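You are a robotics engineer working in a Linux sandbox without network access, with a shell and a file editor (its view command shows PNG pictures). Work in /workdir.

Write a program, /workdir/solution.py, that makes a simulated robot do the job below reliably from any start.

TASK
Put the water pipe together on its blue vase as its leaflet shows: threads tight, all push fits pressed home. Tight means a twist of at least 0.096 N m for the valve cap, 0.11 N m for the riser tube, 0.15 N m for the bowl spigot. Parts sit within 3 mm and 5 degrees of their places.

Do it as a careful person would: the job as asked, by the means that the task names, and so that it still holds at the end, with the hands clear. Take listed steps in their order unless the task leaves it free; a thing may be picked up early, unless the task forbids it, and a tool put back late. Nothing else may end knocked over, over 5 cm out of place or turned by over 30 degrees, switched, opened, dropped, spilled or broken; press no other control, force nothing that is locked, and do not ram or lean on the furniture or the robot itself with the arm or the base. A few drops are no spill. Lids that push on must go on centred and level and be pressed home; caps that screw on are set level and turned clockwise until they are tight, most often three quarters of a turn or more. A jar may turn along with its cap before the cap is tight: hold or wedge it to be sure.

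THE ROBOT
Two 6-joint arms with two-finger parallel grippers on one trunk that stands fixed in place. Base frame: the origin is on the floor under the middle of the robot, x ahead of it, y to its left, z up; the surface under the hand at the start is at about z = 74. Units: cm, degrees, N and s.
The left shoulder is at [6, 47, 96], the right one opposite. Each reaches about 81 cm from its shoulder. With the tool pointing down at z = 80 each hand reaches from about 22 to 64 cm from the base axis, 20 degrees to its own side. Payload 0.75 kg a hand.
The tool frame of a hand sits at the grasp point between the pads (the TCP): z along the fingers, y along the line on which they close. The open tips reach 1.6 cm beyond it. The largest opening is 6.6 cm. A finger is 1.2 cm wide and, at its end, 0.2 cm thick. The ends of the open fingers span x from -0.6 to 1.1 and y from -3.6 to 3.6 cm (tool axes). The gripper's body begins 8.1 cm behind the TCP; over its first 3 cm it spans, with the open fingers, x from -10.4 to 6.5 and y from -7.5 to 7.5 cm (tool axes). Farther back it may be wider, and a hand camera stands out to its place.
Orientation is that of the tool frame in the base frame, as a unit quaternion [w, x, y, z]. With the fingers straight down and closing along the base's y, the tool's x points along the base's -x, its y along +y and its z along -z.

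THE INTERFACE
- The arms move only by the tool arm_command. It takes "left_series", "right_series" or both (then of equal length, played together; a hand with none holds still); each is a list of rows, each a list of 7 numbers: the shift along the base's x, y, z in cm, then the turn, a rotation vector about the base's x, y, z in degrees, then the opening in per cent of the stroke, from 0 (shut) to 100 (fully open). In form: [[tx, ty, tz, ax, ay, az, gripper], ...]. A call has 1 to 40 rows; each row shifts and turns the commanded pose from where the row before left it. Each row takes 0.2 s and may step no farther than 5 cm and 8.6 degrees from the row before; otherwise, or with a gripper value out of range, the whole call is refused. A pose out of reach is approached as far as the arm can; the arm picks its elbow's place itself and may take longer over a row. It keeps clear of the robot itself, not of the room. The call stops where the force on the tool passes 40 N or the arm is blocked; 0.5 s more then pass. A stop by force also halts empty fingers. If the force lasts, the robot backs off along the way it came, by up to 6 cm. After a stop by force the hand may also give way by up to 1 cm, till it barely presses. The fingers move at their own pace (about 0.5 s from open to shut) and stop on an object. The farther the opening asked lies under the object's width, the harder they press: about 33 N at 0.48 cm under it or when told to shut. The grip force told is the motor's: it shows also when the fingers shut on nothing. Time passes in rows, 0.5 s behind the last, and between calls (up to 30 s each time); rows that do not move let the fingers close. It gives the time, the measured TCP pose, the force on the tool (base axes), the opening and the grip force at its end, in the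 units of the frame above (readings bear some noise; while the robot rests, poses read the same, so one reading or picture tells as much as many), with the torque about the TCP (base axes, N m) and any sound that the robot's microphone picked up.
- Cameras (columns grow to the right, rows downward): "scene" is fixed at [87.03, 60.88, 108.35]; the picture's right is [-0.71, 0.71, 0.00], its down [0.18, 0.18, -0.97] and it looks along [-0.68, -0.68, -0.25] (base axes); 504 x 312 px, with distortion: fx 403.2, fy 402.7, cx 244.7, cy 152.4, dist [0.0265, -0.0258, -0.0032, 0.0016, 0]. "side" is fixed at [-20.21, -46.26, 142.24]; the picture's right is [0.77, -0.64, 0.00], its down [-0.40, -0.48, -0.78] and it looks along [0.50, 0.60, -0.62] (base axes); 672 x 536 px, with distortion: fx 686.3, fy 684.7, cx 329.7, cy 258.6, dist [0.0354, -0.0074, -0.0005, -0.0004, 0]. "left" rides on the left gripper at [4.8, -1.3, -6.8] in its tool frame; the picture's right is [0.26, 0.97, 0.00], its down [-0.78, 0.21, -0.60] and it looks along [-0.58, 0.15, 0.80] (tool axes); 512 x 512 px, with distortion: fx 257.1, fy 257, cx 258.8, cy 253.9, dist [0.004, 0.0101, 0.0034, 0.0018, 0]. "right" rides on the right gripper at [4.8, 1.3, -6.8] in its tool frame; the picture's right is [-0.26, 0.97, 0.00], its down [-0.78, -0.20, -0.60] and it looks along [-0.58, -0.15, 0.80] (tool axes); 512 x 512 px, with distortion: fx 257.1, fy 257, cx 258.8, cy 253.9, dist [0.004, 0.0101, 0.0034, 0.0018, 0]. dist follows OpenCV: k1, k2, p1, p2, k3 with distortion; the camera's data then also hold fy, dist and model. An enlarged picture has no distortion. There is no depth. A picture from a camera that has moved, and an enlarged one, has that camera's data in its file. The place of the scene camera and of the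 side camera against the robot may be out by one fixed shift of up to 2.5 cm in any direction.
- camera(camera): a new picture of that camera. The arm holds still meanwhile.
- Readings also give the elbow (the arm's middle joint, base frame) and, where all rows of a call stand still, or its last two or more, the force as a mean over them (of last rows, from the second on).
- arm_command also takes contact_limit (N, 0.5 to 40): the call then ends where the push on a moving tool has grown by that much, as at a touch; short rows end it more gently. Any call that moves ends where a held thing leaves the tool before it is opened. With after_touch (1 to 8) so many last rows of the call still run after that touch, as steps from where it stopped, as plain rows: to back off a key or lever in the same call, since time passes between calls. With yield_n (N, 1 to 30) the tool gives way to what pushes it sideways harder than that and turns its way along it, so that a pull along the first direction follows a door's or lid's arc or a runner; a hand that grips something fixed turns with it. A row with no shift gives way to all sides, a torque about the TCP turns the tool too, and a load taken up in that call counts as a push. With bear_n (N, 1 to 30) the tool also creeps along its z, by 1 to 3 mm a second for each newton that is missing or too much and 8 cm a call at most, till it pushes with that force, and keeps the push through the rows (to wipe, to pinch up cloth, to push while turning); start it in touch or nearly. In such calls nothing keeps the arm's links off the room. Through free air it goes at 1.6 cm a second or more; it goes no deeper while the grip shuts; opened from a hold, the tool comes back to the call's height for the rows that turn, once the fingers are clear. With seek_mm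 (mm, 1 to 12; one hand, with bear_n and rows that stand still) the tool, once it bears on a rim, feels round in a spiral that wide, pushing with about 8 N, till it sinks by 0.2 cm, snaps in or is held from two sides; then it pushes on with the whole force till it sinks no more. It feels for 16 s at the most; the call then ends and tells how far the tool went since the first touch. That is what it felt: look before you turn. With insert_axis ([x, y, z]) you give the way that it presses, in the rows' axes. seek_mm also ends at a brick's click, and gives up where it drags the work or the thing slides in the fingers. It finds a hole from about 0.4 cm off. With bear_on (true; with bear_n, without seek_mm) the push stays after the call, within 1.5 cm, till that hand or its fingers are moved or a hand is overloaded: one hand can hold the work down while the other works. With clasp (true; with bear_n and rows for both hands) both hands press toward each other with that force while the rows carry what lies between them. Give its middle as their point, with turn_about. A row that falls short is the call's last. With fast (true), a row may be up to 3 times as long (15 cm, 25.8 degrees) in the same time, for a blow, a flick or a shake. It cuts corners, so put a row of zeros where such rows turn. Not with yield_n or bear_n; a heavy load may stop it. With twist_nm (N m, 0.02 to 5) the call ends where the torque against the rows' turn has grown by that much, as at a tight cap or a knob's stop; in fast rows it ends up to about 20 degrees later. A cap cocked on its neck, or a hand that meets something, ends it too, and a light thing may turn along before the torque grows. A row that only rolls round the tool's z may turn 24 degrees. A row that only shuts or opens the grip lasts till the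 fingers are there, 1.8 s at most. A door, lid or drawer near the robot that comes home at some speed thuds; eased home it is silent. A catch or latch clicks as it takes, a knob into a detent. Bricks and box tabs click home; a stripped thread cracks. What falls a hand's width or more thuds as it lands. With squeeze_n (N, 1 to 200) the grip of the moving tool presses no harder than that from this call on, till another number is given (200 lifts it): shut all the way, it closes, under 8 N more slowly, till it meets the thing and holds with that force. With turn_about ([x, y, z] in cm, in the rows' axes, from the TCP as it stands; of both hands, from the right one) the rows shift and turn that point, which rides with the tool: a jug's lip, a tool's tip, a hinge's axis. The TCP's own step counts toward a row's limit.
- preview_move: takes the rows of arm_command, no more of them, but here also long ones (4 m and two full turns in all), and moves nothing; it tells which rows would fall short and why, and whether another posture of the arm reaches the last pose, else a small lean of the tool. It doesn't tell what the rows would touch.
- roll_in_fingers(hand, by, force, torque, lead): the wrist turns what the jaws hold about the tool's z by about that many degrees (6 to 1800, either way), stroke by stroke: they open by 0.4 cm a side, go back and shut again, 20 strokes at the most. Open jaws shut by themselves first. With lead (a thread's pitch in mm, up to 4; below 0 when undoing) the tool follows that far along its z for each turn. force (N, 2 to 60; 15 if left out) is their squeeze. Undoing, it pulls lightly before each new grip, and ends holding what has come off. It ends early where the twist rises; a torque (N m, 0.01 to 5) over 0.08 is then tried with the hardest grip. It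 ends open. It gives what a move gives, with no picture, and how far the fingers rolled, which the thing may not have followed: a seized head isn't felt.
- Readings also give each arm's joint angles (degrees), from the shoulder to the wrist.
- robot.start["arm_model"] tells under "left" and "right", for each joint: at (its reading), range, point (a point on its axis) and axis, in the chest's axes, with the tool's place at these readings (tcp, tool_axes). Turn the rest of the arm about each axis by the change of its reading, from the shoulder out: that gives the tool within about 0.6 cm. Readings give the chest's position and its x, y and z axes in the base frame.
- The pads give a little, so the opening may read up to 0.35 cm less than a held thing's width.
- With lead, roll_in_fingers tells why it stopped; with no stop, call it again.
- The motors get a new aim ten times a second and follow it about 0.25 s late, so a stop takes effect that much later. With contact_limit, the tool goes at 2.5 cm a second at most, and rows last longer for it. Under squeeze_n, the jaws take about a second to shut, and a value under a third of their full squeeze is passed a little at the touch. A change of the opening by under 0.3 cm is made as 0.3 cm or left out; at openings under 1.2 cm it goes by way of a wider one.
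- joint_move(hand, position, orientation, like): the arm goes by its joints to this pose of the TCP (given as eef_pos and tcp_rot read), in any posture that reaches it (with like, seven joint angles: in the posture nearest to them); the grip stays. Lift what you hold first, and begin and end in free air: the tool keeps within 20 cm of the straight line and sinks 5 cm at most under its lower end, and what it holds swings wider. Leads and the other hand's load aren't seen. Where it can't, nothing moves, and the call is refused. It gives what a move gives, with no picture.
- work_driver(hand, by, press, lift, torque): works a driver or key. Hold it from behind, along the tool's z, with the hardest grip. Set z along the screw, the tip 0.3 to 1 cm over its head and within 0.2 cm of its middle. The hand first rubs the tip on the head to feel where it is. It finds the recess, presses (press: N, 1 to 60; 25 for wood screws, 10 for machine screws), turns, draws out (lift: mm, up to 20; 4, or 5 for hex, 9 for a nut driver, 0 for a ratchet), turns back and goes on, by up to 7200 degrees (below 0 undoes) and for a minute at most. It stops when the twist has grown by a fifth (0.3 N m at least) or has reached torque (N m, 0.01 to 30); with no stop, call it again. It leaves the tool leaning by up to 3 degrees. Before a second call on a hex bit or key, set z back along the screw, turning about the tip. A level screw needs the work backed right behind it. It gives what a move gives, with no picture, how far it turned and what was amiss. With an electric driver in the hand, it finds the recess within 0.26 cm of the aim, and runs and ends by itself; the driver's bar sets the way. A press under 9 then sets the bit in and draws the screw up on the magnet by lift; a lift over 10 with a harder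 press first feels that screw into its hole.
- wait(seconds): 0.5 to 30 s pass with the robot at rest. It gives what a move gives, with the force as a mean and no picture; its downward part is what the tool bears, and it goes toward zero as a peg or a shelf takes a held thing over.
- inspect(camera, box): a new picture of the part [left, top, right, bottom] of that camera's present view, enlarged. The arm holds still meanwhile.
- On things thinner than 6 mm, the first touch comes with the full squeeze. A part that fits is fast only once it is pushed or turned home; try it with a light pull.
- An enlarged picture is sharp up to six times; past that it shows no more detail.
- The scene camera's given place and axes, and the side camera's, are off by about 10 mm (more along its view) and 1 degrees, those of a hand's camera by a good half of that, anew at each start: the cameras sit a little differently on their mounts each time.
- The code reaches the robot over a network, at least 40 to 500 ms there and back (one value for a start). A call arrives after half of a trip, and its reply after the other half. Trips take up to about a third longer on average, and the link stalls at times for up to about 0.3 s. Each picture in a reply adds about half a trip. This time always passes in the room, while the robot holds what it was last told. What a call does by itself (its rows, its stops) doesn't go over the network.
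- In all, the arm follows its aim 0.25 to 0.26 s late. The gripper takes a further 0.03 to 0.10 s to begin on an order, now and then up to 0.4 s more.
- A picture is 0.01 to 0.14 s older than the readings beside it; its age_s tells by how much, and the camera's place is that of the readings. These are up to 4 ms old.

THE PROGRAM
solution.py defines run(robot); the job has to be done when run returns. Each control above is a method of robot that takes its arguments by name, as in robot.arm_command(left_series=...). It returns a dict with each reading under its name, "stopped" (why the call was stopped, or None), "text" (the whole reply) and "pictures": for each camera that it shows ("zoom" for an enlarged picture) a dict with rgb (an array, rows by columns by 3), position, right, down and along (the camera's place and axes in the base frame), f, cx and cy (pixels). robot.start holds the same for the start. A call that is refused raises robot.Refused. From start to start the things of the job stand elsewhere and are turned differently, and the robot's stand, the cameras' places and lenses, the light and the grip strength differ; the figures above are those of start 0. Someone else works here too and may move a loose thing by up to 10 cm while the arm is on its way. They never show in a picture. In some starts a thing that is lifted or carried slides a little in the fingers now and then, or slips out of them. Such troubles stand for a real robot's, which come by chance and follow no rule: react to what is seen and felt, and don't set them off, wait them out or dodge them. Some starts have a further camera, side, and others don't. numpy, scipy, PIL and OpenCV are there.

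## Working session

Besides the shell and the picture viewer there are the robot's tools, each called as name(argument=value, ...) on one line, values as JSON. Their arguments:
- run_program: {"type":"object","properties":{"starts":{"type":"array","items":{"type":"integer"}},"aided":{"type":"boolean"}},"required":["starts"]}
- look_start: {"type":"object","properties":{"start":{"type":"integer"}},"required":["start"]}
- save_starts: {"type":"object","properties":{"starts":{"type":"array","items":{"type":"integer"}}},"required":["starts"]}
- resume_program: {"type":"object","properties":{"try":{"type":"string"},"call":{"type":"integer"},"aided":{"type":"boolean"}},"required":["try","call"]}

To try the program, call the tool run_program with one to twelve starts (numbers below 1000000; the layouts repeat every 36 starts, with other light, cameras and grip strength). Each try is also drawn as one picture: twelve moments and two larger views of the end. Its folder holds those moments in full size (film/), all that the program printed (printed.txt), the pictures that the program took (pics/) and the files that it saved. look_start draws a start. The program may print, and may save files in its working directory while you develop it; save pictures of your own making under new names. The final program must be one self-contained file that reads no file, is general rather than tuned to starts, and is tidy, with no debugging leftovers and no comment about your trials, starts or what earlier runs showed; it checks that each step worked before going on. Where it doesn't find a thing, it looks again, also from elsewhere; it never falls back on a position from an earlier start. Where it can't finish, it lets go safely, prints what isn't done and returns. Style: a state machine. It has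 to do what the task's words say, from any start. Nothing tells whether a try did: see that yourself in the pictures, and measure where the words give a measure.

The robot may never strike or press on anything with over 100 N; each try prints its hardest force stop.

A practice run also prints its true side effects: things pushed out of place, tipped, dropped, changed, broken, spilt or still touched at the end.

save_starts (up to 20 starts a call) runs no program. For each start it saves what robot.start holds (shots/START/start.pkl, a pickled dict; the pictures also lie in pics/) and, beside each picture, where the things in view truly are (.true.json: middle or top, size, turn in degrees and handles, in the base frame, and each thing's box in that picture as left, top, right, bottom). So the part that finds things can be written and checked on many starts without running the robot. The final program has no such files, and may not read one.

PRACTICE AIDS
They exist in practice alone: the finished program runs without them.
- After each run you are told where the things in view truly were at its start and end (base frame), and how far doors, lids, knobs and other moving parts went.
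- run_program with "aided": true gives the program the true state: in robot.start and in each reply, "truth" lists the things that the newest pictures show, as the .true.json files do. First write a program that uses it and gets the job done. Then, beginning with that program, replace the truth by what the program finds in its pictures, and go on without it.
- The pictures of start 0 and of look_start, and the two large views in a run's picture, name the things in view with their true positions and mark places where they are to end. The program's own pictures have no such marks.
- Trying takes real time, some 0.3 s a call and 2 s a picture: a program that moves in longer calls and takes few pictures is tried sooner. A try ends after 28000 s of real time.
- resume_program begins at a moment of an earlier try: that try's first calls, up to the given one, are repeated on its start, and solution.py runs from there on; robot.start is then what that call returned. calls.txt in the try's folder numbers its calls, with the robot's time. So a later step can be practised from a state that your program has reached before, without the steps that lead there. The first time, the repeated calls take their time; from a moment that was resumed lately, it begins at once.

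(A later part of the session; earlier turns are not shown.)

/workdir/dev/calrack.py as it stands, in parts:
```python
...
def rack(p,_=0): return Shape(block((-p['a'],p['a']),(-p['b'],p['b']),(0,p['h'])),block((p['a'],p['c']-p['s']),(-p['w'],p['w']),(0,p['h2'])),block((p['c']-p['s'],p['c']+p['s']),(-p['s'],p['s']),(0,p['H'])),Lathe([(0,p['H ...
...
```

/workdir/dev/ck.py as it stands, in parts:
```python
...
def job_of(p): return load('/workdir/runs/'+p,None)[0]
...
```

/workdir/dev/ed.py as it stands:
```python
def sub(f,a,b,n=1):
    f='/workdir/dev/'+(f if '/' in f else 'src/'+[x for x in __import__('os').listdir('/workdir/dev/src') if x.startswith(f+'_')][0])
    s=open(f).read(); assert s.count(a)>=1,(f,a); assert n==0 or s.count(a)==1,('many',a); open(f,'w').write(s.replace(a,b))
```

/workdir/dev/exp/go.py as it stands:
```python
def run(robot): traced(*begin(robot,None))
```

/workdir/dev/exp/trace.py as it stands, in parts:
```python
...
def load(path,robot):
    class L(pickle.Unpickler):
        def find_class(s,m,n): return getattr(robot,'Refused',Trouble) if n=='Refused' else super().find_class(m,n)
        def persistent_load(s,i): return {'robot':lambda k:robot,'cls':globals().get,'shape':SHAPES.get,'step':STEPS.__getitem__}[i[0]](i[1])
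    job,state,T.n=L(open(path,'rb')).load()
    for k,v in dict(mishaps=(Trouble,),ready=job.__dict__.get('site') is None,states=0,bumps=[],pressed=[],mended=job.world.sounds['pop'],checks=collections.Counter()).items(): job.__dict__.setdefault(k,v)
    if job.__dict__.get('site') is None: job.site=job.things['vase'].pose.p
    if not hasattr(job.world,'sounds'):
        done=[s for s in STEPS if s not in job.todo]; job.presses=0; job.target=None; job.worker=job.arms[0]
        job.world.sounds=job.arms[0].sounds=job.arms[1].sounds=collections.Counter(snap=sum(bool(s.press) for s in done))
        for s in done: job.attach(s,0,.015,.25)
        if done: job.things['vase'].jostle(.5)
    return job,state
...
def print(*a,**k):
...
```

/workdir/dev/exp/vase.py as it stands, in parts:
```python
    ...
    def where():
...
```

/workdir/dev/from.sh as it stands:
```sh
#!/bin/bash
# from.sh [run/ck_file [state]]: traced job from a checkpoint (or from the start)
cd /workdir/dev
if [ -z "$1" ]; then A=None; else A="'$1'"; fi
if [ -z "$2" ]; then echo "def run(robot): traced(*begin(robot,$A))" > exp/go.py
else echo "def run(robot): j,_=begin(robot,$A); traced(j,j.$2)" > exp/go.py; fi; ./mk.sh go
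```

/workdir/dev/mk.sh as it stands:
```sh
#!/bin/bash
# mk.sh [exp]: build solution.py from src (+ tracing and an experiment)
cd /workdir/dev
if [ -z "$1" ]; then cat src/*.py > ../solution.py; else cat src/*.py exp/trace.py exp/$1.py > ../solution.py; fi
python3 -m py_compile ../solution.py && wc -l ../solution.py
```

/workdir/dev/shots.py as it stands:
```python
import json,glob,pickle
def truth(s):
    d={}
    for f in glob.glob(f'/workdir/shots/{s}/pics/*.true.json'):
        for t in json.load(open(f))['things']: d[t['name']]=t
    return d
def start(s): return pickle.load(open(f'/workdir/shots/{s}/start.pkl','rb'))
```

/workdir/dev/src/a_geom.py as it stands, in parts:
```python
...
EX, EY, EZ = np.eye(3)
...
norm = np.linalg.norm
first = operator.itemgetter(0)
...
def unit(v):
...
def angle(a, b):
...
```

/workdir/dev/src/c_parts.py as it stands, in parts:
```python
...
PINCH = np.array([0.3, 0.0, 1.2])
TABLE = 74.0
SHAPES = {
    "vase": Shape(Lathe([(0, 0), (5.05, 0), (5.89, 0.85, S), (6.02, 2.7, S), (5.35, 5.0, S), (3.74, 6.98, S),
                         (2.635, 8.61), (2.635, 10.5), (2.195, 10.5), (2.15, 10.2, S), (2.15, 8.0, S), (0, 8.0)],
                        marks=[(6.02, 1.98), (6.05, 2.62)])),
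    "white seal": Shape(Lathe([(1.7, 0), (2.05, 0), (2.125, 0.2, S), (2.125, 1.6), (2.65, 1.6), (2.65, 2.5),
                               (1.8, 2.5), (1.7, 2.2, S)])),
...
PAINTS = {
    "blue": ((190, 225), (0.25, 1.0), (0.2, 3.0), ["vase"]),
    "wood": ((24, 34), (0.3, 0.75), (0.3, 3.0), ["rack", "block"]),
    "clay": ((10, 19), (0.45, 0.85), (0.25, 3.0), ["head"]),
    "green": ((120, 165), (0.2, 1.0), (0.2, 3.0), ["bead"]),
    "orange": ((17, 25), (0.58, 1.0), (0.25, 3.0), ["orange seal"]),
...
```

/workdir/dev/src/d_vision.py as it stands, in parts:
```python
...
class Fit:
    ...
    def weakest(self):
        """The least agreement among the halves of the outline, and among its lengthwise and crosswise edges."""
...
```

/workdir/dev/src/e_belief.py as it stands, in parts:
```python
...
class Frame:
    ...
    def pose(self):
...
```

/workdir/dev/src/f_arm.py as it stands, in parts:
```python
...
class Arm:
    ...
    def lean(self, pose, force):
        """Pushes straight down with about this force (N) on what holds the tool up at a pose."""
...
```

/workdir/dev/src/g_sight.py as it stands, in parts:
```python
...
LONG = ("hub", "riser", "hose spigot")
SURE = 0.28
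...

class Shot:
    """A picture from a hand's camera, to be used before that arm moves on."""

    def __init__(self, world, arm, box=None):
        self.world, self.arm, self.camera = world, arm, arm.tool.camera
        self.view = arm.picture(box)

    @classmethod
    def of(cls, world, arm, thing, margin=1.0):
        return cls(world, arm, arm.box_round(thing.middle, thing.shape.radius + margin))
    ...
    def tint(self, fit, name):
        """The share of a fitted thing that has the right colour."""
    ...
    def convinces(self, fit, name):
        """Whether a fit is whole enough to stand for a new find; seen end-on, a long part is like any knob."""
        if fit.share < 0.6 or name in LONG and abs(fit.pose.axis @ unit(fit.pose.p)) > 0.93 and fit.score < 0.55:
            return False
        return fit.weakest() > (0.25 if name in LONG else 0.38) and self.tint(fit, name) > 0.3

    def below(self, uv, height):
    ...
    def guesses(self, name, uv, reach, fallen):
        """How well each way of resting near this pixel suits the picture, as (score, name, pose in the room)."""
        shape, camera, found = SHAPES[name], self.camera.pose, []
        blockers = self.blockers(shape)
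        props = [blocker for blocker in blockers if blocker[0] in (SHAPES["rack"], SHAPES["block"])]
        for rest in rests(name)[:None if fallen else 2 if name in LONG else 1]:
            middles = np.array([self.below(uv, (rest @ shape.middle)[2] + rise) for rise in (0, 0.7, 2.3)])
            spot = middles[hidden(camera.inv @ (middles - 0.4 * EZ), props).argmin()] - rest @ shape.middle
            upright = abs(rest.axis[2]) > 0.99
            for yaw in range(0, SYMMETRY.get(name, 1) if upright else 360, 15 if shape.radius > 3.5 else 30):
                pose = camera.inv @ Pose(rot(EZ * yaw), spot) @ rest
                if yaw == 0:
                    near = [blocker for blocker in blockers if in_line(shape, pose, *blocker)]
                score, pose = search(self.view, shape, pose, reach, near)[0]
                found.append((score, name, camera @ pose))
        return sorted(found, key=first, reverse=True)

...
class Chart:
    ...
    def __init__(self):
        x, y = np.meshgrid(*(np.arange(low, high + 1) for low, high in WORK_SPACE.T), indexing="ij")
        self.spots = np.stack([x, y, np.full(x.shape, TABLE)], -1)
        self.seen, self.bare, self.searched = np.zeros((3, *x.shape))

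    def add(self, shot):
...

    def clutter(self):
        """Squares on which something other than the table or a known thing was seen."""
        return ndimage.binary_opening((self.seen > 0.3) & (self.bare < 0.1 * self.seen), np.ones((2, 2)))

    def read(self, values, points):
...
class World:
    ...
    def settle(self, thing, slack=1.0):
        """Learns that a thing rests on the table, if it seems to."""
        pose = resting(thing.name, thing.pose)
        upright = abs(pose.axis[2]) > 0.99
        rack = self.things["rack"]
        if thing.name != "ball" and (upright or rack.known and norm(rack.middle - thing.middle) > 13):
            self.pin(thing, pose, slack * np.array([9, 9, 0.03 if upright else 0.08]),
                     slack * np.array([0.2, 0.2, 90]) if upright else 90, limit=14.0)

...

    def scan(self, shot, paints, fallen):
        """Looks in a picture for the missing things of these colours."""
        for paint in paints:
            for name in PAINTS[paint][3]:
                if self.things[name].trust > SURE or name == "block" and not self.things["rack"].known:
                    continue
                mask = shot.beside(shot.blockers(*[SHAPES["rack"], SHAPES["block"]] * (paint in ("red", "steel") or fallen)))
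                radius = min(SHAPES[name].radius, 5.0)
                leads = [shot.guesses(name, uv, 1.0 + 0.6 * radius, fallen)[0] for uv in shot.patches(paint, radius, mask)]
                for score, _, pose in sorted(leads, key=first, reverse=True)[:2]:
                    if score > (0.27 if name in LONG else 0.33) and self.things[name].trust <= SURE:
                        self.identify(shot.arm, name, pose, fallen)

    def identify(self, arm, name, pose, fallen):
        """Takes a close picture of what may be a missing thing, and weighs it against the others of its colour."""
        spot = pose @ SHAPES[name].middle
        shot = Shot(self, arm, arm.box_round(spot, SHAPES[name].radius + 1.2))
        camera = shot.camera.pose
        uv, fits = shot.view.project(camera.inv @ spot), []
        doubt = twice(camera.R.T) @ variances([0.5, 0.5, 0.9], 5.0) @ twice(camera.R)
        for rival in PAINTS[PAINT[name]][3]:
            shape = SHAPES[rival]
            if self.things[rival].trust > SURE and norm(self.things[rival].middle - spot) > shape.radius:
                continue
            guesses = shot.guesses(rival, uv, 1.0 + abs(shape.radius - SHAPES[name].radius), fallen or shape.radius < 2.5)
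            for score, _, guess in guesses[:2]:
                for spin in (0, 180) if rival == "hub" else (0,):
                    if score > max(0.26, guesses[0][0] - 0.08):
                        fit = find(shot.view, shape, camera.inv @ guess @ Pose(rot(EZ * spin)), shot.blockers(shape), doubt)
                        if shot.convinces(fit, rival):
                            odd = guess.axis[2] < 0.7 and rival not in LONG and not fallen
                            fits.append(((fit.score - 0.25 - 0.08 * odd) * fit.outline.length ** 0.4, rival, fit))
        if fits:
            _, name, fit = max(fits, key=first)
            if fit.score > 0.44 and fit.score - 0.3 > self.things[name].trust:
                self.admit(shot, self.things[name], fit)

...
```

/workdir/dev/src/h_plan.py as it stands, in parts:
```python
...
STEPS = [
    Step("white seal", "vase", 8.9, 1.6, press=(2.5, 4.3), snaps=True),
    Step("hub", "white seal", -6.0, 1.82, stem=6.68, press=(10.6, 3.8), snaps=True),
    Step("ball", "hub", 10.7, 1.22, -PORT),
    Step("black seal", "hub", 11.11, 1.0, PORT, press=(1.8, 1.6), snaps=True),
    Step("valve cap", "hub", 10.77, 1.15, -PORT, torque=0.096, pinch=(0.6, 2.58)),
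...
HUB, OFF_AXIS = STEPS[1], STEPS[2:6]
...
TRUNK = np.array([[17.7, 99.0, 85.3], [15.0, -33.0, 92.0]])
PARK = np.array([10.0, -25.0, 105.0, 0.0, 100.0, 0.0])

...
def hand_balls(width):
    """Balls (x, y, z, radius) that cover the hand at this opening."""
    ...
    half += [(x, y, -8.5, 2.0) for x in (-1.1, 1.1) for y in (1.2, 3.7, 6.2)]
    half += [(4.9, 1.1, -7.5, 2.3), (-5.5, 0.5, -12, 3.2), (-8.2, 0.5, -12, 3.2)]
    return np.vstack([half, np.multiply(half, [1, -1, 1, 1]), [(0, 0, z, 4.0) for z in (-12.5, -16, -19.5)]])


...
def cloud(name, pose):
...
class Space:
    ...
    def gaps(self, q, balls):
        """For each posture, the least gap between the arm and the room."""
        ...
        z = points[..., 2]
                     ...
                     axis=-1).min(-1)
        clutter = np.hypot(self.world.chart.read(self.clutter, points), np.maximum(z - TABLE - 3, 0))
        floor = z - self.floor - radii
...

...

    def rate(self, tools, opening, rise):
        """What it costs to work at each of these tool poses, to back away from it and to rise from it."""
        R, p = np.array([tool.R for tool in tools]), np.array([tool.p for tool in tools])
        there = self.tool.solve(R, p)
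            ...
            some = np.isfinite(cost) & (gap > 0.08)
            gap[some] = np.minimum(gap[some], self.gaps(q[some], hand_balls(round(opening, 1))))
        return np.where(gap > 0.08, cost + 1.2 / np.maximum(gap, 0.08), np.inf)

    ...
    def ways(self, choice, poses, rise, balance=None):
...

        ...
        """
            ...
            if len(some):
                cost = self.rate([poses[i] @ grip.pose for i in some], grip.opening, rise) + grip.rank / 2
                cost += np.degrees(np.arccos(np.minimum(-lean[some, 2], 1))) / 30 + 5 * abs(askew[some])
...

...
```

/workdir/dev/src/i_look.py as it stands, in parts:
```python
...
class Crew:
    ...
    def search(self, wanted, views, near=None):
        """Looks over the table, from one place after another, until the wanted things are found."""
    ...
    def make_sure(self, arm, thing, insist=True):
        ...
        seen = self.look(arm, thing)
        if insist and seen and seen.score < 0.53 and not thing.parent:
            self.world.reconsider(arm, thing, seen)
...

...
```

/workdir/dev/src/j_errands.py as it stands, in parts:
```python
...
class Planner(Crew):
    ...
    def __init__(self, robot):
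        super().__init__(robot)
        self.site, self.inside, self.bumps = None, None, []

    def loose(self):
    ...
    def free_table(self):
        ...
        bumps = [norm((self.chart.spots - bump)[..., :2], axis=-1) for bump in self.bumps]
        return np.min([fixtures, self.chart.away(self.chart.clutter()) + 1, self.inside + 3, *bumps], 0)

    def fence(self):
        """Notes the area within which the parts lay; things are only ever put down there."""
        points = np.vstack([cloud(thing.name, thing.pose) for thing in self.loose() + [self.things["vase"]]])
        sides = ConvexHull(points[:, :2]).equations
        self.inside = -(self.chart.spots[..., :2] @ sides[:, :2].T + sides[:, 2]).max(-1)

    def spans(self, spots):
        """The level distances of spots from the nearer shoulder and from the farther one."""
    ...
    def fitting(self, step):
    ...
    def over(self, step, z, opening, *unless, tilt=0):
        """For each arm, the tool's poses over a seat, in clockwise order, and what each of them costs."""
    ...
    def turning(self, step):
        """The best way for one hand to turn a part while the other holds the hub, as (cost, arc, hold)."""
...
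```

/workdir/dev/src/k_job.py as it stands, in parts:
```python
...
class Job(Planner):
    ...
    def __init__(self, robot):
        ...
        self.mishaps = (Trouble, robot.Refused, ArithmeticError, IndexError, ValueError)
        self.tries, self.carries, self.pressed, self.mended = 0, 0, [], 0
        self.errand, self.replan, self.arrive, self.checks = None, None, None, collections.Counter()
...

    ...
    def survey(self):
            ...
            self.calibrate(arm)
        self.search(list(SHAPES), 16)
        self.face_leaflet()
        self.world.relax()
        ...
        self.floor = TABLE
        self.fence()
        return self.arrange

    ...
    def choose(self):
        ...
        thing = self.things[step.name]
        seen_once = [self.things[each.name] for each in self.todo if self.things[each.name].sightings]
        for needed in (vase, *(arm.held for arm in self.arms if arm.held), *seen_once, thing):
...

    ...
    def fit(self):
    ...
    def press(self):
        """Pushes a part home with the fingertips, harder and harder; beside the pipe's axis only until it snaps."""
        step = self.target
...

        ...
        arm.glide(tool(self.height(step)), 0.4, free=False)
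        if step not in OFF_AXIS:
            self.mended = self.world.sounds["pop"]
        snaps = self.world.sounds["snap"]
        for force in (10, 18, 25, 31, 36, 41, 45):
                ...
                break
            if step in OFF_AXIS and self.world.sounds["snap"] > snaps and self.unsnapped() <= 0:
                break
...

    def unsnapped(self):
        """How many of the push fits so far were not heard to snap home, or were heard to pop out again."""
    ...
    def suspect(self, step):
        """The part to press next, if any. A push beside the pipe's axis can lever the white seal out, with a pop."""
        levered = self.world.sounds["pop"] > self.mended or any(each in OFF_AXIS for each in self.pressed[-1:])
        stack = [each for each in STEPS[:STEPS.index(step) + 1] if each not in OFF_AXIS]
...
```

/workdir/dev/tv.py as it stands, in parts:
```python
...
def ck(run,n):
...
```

```bash
cd /workdir/dev; f=$(grep -l "CONFIRM head True 0.08" ../runs/04[12]_start*/log.txt); echo $f; n=$(grep "CONFIRM head True" $f | cut -d' ' -f1); r=$(basename $(dirname $f)); W=170 ./rg $r $((n-42)) $((n+1)) | grep -v "  pipe" | grep "heard\|STATE\|head\|CONF" | cut -c1-170 | sed 's/Z .*\(orang [^ ]*\).*\(head [^ ]*\).*/Z \1 \2/' | tail -22; grep -h "head ok" $f | tail -1
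```

```text
../runs/041_start61/log.txt
1299 STATE fit head 2633s cpu 451 285M
1301 r head ok 0.61 1.0 0 [43.3 -15.2 103.21] t0.8 loc [1.26 0.01 5.64] TRUE [43.5 -13.8 103.2] t0
1303 l head ok 0.69 0.54 1 [43.37 -15.17 103.28] t1.1 loc [1.26 -0. 5.64] TRUE [43.6 -13.8 103.2] t0
1304 l head ok 0.74 0.95 0 [43.38 -15.18 103.27] t1.0 loc [1.26 -0. 5.65] TRUE [43.6 -13.8 103.2] t0
1307 l head ok 0.65 0.76 0 [43.43 -15.29 102.3] t0.5 loc [1.27 0. 5.65] TRUE [43.6 -13.9 102.3] t0
1308 l head ok 0.67 0.95 1 [43.43 -15.29 102.3] t0.5 loc [1.27 0. 5.64] TRUE [43.6 -13.9 102.3] t0
1311 r head ok 0.6 1.0 0 [43.48 -15.29 101.49] t0.6 loc [1.26 0.01 5.65] TRUE [43.7 -13.9 101.5] t0
1312 l head ok 0.65 0.85 1 [43.48 -15.28 101.5] t0.6 loc [1.25 0.01 5.64] TRUE [43.7 -13.9 101.5] t0
1315 l head ok 0.7 0.85 1 [43.47 -15.21 100.58] t1.5 loc [1.19 -0.01 5.7] TRUE [43.7 -13.8 100.5] t1
1317 l head ok 0.69 0.84 0 [43.45 -15.17 100.54] t1.3 loc [1.22 -0.01 5.68] TRUE [43.7 -13.8 100.5] t1
1320 l head ok 0.72 1.0 1 [43.43 -15.21 100.54] t1.3 loc [0.01 -0. 1.46] TRUE [43.6 -13.8 100.5] t1
1320 STATE choose head 2674s cpu 462 285M
1320 STATE fasten head 2674s cpu 462 285M
1320 STATE press head 2674s cpu 462 285M
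1322 r head ok 0.68 1.0 0 [43.44 -15.23 100.53] t1.1 loc [-0. -0.01 1.46] TRUE [43.6 -13.8 100.5] t1
1327 r 5 [43.7 -14.39 104.2] F [1.4 0. 15.9] w 4.75 0.1 {'heard': 'snap'}
1333 STATE confirm head 2700s cpu 463 285M
1334 l head ok 0.64 1.0 5 [43.4 -15.26 99.95] t3.0 loc [0.05 -0.01 0.88] TRUE [43.6 -13.9 99.9] t3
1335 l head ok 0.72 1.0 1 [43.39 -15.26 99.94] t2.9 loc [0.04 -0. 0.87] TRUE [43.6 -13.9 99.9] t3
1335 CONFIRM head True 0.08 2.69 0
1335 STATE choose lid 2700s cpu 466 285M
1335 STATE take lid 2700s cpu 467 285M
1335   check l head ok 0.72 1.0 1 [ 43.39 -15.26  99.94] t2.9 loc [ 0.04 -0.    0.87] TRUE [43.6, -13.9, 99.9] t3 y126
```

```bash
cd /workdir/dev; rm -rf /tmp/src_bak5b; cp -r src /tmp/src_bak5b; cat > /tmp/e.py <<'E'
from ed import sub
sub('g','15 if shape.radius > 3.5 else 30):','15 if shape.radius > 3.5 else 10 if name in LONG else 30):')
sub('g','''class Shot:
    """A picture''','''def sunk(name, pose):
    """How far a thing with this pose would reach down into the table."""
    return TABLE - (pose @ SHAPES[name].corners)[:, 2].min()


class Shot:
    """A picture''')
sub('g','''        if fit.share < 0.6 or name in LONG and abs(fit.pose.axis @ unit(fit.pose.p)) > 0.93 and fit.score < 0.55:
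            return False
        return fit.weakest() > (0.25 if name in LONG else 0.38) and self.tint(fit, name) > 0.3
''','''        pose = self.camera.pose @ fit.pose
        slopes = self.camera.slopes(pose.p)[2]
        if sunk(name, pose) > 1.2 + 2 * math.sqrt(slopes @ self.world.belief.doubt @ slopes) + 2 * (name == "ball"):
            return False
        if name in LONG and abs(fit.pose.axis @ unit(fit.pose.p)) > 0.93 and fit.score < 0.55:
            return False
        whole = fit.share > 0.6 or fit.outline.length > 65
        return whole and fit.weakest() > (0.25 if name in (*LONG, "rack") else 0.38) and self.tint(fit, name) > 0.3
''')
sub('g','''        if thing.name != "ball" and (upright or rack.known and norm(rack.middle - thing.middle) > 13):
''','''        if thing.name == "ball" and sunk("ball", thing.pose) < 0:
            return
        if upright or rack.known and norm(rack.middle - thing.middle) > 13:
''')
sub('g','''        self.seen, self.bare, self.searched = np.zeros((3, *x.shape))
''','''        self.seen, self.bare, self.searched, self.inside = np.zeros((4, *x.shape))
''')
sub('g','''    def clutter(self):
        """Squares on which something other than the table or a known thing was seen."""
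        return ndimage.binary_opening((self.seen > 0.3) & (self.bare < 0.1 * self.seen), np.ones((2, 2)))
''','''    def fence(self, points):
        """Notes how far each square lies inside the area that these points span."""
        sides = ConvexHull(points[:, :2]).equations
        self.inside = -(self.spots[..., :2] @ sides[:, :2].T + sides[:, 2]).max(-1)

    def clutter(self):
        """Squares on which something other than the table or a known thing was seen, and unseen ones beyond the fence."""
        return ndimage.binary_opening(np.where(self.seen > 0.3, self.bare < 0.1 * self.seen, self.inside < -4), np.ones((2, 2)))
''')
sub('j','''    def fence(self):
        """Notes the area within which the parts lay; things are only ever put down there."""
        points = np.vstack([cloud(thing.name, thing.pose) for thing in self.loose() + [self.things["vase"]]])
        sides = ConvexHull(points[:, :2]).equations
        self.inside = -(self.chart.spots[..., :2] @ sides[:, :2].T + sides[:, 2]).max(-1)

''','')
sub('j','self.site, self.inside, self.bumps = None, None, []','self.site, self.bumps = None, []')
sub('j','self.inside + 3,','self.chart.inside + 3,')
sub('k','''        self.search(list(SHAPES), 16)
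''','''        self.search(list(SHAPES), 24)
''')
sub('k','''        self.fence()
''','''        self.chart.fence(np.vstack([cloud(thing.name, thing.pose) for thing in self.loose() + [self.things["vase"]]]))
''')
sub('k','''        seen_once = [self''','''        for part in self.loose():
            part.trust *= sunk(part.name, part.pose) < 1.2
        seen_once = [self''')
sub('h','np.maximum(z - TABLE - 3, 0))','np.maximum(z - TABLE - CLUTTER, 0))')
sub('h','''PARK = np''','''CLUTTER = 5.0  # How high other things on the bench are taken to be.
PARK = np''')
sub('h','half += [(4.9, 1.1, -7.5, 2.3), (-5.5','half += [(4.9, 1.1, -7.5, 2.3), (-4.3, 1.0, -9.3, 1.7), (-5.5')
sub('h','''    def rate(self, tools, opening, rise):
        """What it costs to work at each of these tool poses, to back away from it and to rise from it."""
''','''    def rate(self, tools, opening, rise, shut=None):
        """What it costs to work at each of these tool poses, to back away from it and to rise from it."""
        balls = hand_balls(round(opening, 1))
        if shut:
            closed = hand_balls(round(shut, 1))
            balls = np.vstack([balls, closed[abs(closed[:, 2] + 3) < 2]])
''')
sub('h','self.gaps(q[some], hand_balls(round(opening, 1))))','self.gaps(q[some], balls))')
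sub('h','grip.opening, rise) + grip.rank / 2','grip.opening, rise, grip.width) + grip.rank / 2')
sub('i','seen.score < 0.53','seen.score < 0.6')
sub('k','''"""Pushes a part home with the fingertips, harder and harder; beside the pipe's axis only until it snaps."""''','''"""Pushes a part home with the fingertips, harder and harder; above the hub only until it snaps."""''')
sub('k','''if step in OFF_AXIS and self.world.sounds["snap"] > snaps and''','''if step in STEPS[2:] and self.world.sounds["snap"] > snaps and''')
sub('k','''        levered = self.world.sounds["pop"] > self.mended or any(''','''        popped = self.world.sounds["pop"] > self.mended and self.unsnapped() > 0
        levered = popped or any(''')
sub('exp/trace.py',"    if job.__dict__.get('site') is None:","    job.chart.__dict__.setdefault('inside',job.__dict__.get('inside') if job.__dict__.get('inside') is not None else 0*job.chart.seen)\n    if job.__dict__.get('site') is None:")
E
python3 -c "exec(open('/tmp/e.py').read())"; grep -n "inside\|fence" *.py | head; grep -n "block" src/g_sight.py | grep -v blocker
```

```text
dry36.py:24:    j.floor=TABLE; j.fence(); return j
upto.py:12:    for u,v in px(j.chart.spots[abs(j.inside)<.5]): cv2.circle(im,(int(u),int(v)),1,(0,200,0),-1)
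8:SYMMETRY = {"hub": 180, "rack": 360, "block": 90}
294:                if self.things[name].trust > SURE or name == "block" and not self.things["rack"].known:
```

```bash
cd /workdir/dev; cat > /tmp/e.py <<'E'
from ed import sub
sub('g','''    def scan(self, shot, paints, fallen):''','''    def missing(self, name):
        """Whether a thing is to be looked for; the block is like a bit of the rack, which has to be found first."""
        return self.things[name].trust <= SURE and (name != "block" or self.things["rack"].known)

    def scan(self, shot, paints, fallen):''')
sub('g','''            for name in PAINTS[paint][3]:
                if self.things[name].trust > SURE or name == "block" and not self.things["rack"].known:
                    continue
''','''            for name in filter(self.missing, PAINTS[paint][3]):
''')
sub('g','''else 0.33) and self.things[name].trust <= SURE:''','''else 0.33) and self.missing(name):''')
sub('g','''if self.things[rival].trust > SURE and norm(''','''if not self.missing(rival) and norm(''')
sub('k','''        if step not in OFF_AXIS:
            self.mended = self.world.sounds["pop"]
''','')
sub('k','''        popped = self.world.sounds["pop"] > self.mended and self.unsnapped() > 0
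        levered = popped or any(each in OFF_AXIS for each in self.pressed[-1:])
        stack = [each for each in STEPS[:STEPS.index(step) + 1] if each not in OFF_AXIS]
        if levered and len(self.pressed) < 12:
            return HUB if HUB in stack and self.pressed[-1:] != [HUB] else stack[-1]
        return step if step.press and self.unsnapped() > 0 and self.pressed.count(step) < 1 + step.snaps else None
''','''        heard, self.pops = self.pops, self.world.sounds["pop"]
        levered = self.pops > heard and self.unsnapped() > 0 or any(each in OFF_AXIS for each in self.pressed[-1:])
        if levered and step is not STEPS[0] and len(self.pressed) < 12:
            return HUB
        for each, presses in ((step, 1 + step.snaps), (OFF_AXIS[-1], 1)):
            if self.unsnapped() > 0 and each.press and each not in self.todo[1:] and self.pressed.count(each) < presses:
                return each
        return None
''')
sub('k','self.tries, self.carries, self.pressed, self.mended = 0, 0, [], 0','self.tries, self.carries, self.pressed, self.pops = 0, 0, [], 0')
sub('exp/trace.py',"mended=job.world.sounds['pop']","pops=job.world.sounds['pop']")
sub('./upto.py','abs(j.inside)','abs(j.chart.inside)')
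sub('./dry36.py','j.fence()','j.chart.fence(np.vstack([cloud(t.name,t.pose) for t in j.loose()+[j.things["vase"]]]))')
E
python3 -c "exec(open('/tmp/e.py').read())"; sed -n 1,26p dry36.py; cat > q_tmp.py <<'E'
from tv import *
for run,n in (('042_start87',586),('042_start91',697),('042_start102',649),('042_start90',555),('042_start96',861)):
    j=ck(run,n); e=j.fitting(j.todo[0])
    print(run,e.arm.hand,round(e.cost,1),bool(e.onward),(e.grip.pose@PINCH)[::2],angle((e.start@e.grip.pose).axis,-EZ).round(),angle((e.goal@e.grip.pose).axis,-EZ).round(),(e.goal@e.grip.pose).axis,(e.start@e.grip.pose).axis)
for s in (98,81,90,102,87,75,96,100):
    fs=sorted(glob.glob(f'/workdir/runs/042_start{s}/ck_*_steady.pkl'))
    out=[]
    for f in fs:
        j=job_of(f[14:]); c,arc,h=j.turning(j.todo[0]); out.append((round(c,1),len(arc or [])))
    f=sorted(glob.glob(f'/workdir/runs/042_start{s}/ck_*_confirm.pkl'))[-2]; j=job_of(f[14:])
    top_,op=HUB.press
    print(s,out,j.todo[0].name,[(t,round(min(c.min() for a,w,c in j.over(HUB,top_,op,tilt=t)),1)) for t in (-72,-60,-48,48,60,72)])
E
python3 q_tmp.py; grep -h HOLD ../runs/042_start{98,81,90,102,87,75,96,100}/log.txt | awk '{printf "%s ",$NF}'
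```

```text
"""Dry runs seeded from the truth: dry36.py starts..."""
import dry,io,contextlib as cl
from dry import *
from shots import truth,start
class RB:
    Refused=KeyError
    def __init__(s,st): s.start=st
def seed(s):
    j=Job(RB(start(s%36))); Tt=truth(s%36); rng=np.random.default_rng(s); b=np.array(Tt['valve ball']['centre'])*[1,1,0]+74*EZ
    k=s>35
    for a in j.arms:
        a.tool.base.local=a.tool.base.local.shifted(k*rng.normal(0,[.9,.9,.2])); a.tool.errors[0]=k*rng.normal(0,.7*Tool.OFFSET); a.tool.correct(np.zeros(18))
    def put(n,p):
      p=p.shifted(k*rng.normal(0,[.1,.1,.04])*(3 if n in FIXTURES else 1)); j.things[n].put(p,variances(.1,1)); j.things[n].trust=1; j.things[n].sightings=[EZ]
    put('rack',Pose(p=b)); put('block',Pose(p=b+[-13.5,-14.5,0])); put('leaflet',Pose(p=b+[31.5,-18,0]))
    for n,t in sorted(Tt.items(),key=lambda x:x[0] in('riser tube','bowl spigot')):
        if n not in NAME: continue
        n=NAME[n]; tree=j.space(j.arms[0]).tree; c=[]
        for _ in range(12):
            h={'hub':t['yaw']-90,'hose spigot':t['yaw']}.get(n,rng.uniform(0,360))
            R=rot(EZ*h)@rot(EY*t['tilt'])@rot(EZ*(100 if n=='hub' else 0)); p=Pose(R,t['centre']-R@SHAPES[n].middle)
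            c.append((min(tree.query(cloud(n,p))[0].min(),1),p))
        put(n,max(c,key=first)[1])
    j.floor=TABLE; j.chart.fence(np.vstack([cloud(t.name,t.pose) for t in j.loose()+[j.things["vase"]]])); return j
def fa(s,t): t.trust=1
Crew.find_again=fa
23 6 22 23 7 22 23 6 22 22 6 22 22 7 22 22 7 22 22 7 22 22 7 23 Traceback (most recent call last):
  File "/workdir/dev/q_tmp.py", line 4, in <module>
    print(run,e.arm.hand,round(e.cost,1),bool(e.onward),(e.grip.pose@PINCH)[::2],angle((e.start@e.grip.pose).axis,-EZ).round(),angle((e.goal@e.grip.pose).axis,-EZ).round(),(e.goal@e.grip.pose).axis,(e.start@e.grip.pose).axis)
                                                                                 ^^^^^^^^^^^^^^^^^^^^^^^^^^^^^^^^^^^^^^^^^^^
AttributeError: 'float' object has no attribute 'round'
```

```bash
cd /workdir/dev; sed -i 's/angle((e.start@e.grip.pose).axis,-EZ).round(),angle((e.goal@e.grip.pose).axis,-EZ).round()/round(angle((e.start@e.grip.pose).axis,-EZ)),round(angle((e.goal@e.grip.pose).axis,-EZ))/' q_tmp.py; python3 q_tmp.py | sed 's/np.float64//g'
```

```text
042_start87 left 9.9 False [0.  6.6] 2 96 [ 0.45 -0.89  0.11] [-0.03  0.02 -1.  ]
042_start91 left 10.3 False [0.  6.6] 2 96 [ 0.48 -0.87  0.11] [-0.02  0.01 -1.  ]
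042_start102 left 6.9 True [0. 3.] 2 78 [ 0.64 -0.74 -0.21] [ 0.04 -0.02 -1.  ]
042_start90 left 10.6 False [0. 3.] 27 72 [ 0.85 -0.42 -0.31] [-0.26  0.37 -0.89]
042_start96 left 9.8 False [0.  2.2] 48 48 [ 0.23 -0.71 -0.67] [-0.14  0.73 -0.67]
422 HOLD 4.1 [4.6 0.  9.7] [-0.95  0.   -0.31] 23
630 HOLD 4.04 [4.6 0.  9.7] [-0.95  0.   -0.31] 6
978 HOLD 4.03 [4.6 0.  9.7] [-0.95  0.   -0.31] 22
98 [((5.9), 23), ((12.2), 6), ((6.5), 22)] head [(-72, (inf)), (-60, (inf)), (-48, (inf)), (48, (inf)), (60, (inf)), (72, (6.1))]
418 HOLD 4.65 [4.6 0.  9.7] [-0.99  0.   -0.1 ] 23
643 HOLD 4.65 [4.6 0.  9.7] [-0.99  0.   -0.1 ] 7
969 HOLD 4.7 [4.6 0.  9.7] [-0.99  0.   -0.1 ] 22
81 [((6.4), 23), ((11.2), 7), ((7.1), 22)] head [(-72, (inf)), (-60, (inf)), (-48, (inf)), (48, (inf)), (60, (inf)), (72, (6.8))]
388 HOLD 3.94 [4.6 0.  9.7] [-0.95  0.   -0.31] 23
630 HOLD 4.47 [4.6 0.  9.7] [-0.95  0.   -0.31] 6
976 HOLD 3.95 [4.6 0.  9.7] [-0.95  0.   -0.31] 22
90 [((5.7), 23), ((12.3), 6), ((6.0), 22)] head [(-72, (inf)), (-60, (inf)), (-48, (inf)), (48, (inf)), (60, (inf)), (72, (6.6))]
465 HOLD 3.79 [4.6 0.  9.7] [-0.95  0.   -0.31] 22
723 HOLD 4.22 [4.6 0.  9.7] [-0.95  0.   -0.31] 6
1071 HOLD 3.71 [4.6 0.  9.7] [-0.95  0.   -0.31] 22
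102 [((5.7), 22), ((12.4), 6), ((6.2), 22)] head [(-72, (inf)), (-60, (inf)), (-48, (inf)), (48, (inf)), (60, (inf)), (72, (7.8))]
414 HOLD 4.17 [4.6 0.  9.7] [-0.95  0.   -0.31] 22
684 HOLD 4.6 [4.6 0.  9.7] [-0.95  0.   -0.31] 7
1063 HOLD 4.19 [4.6 0.  9.7] [-0.95  0.   -0.31] 22
87 [((6.0), 22), ((11.1), 7), ((6.7), 22)] head [(-72, (inf)), (-60, (inf)), (-48, (inf)), (48, (inf)), (60, (inf)), (72, (6.3))]
354 HOLD 7.98 [4.6 0.  9.7] [-0.99  0.   -0.1 ] 22
558 HOLD 8.42 [4.6 0.  9.7] [-0.99  0.   -0.1 ] 7
903 HOLD 8.66 [4.6 0.  9.7] [-0.99  0.   -0.1 ] 22
75 [((8.1), 22), ((13.1), 7), ((9.0), 22)] head [(-72, (inf)), (-60, (inf)), (-48, (inf)), (48, (inf)), (60, (inf)), (72, (6.7))]
350 HOLD 4.24 [4.6 0.  9.7] [-0.95  0.   -0.31] 22
555 HOLD 4.2 [4.6 0.  9.7] [-0.95  0.   -0.31] 7
904 HOLD 4.23 [4.6 0.  9.7] [-0.95  0.   -0.31] 22
96 [((6.0), 22), ((11.0), 7), ((6.4), 22)] head [(-72, (inf)), (-60, (inf)), (-48, (inf)), (48, (inf)), (60, (inf)), (72, (7.6))]
417 HOLD 3.96 [4.6 0.  9.7] [-0.95  0.   -0.31] 22
645 HOLD 4.0 [4.6 0.  9.7] [-0.95  0.   -0.31] 7
973 HOLD 3.98 [4.6 0.  9.7] [-0.95  0.   -0.31] 23
100 [((6.0), 22), ((11.1), 7), ((6.8), 23)] head [(-72, (inf)), (-60, (inf)), (-48, (inf)), (48, (inf)), (60, (inf)), (72, (7.6))]
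```

```bash
cd /workdir/dev; cat > /tmp/e.py <<'E'
from ed import sub
sub('h','''                cost += np.degrees(np.arccos(np.minimum(-lean[some, 2], 1))) / 30 + 5 * abs(askew[some])
''','''                tilt = np.degrees(np.arccos(np.minimum(-lean[some, 2], 1)))
                cost += tilt / 30 + np.maximum(tilt - 66, 0) / 6 + 5 * abs(askew[some])
''')
E
python3 -c "exec(open('/tmp/e.py').read())"; sed -i 's/^for s in (98.*/for s in ():/' q_tmp.py; python3 q_tmp.py;  timeout 560 ./d36 39 46 52 55 67 70 37 56 65 53 48 | cut -c1-200
```

```text
042_start87 left 6.3 True [0. 3.] 2 74 [ 0.52 -0.81 -0.28] [-0.03  0.02 -1.  ]
042_start91 left 6.5 True [0. 3.] 2 74 [ 0.52 -0.81 -0.28] [-0.02  0.01 -1.  ]
042_start102 left 6.9 True [0. 3.] 2 78 [ 0.64 -0.74 -0.21] [ 0.04 -0.02 -1.  ]
042_start90 left 11.5 False [0. 3.] 27 72 [ 0.85 -0.42 -0.31] [-0.26  0.37 -0.89]
042_start96 left 9.8 False [0.  2.2] 48 48 [ 0.23 -0.71 -0.67] [-0.14  0.73 -0.67]
37 51s [36. 11.] down 2 tug 0 offer 2 ['hub 15', 'collar 14'] []
39 73s [ 47. -21.] down 3 tug 0 offer 2 ['riser 25'] []
46 58s [ 39. -11.] down 3 tug 1 offer 1 ['hub 21', 'riser 14'] []
48 53s [ 41. -12.] down 3 tug 0 offer 1 ['collar 14'] []
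52 44s [ 39. -11.] down 3 tug 1 offer 1 ['collar 29'] []
53 52s [33. 12.] down 1 tug 1 offer 1 ['hose spigot 26'] []
55 49s [ 41. -13.] down 2 tug 0 offer 1 ['hub 24'] []
56 104s [ 44. -16.] down 2 tug 1 offer 3 [] []
65 60s [40. 16.] down 3 tug 1 offer 0 ['hub 21', 'riser 23', 'bowl spigot 17'] []
67 80s [38. -9.] down 2 tug 0 offer 3 [] []
70 49s [ 41. -12.] down 3 tug 0 offer 1 [] []
```

```bash
cd /workdir/dev; rm -f q_tmp.py; ./from.sh; rm -rf /tmp/src_bak6; cp -r src /tmp/src_bak6; df -h /workdir | tail -1; du -sh ../runs
```

```text
2937 ../solution.py
/dev/vda        252G  9.4G   72G  12% /
7.6G	../runs
```

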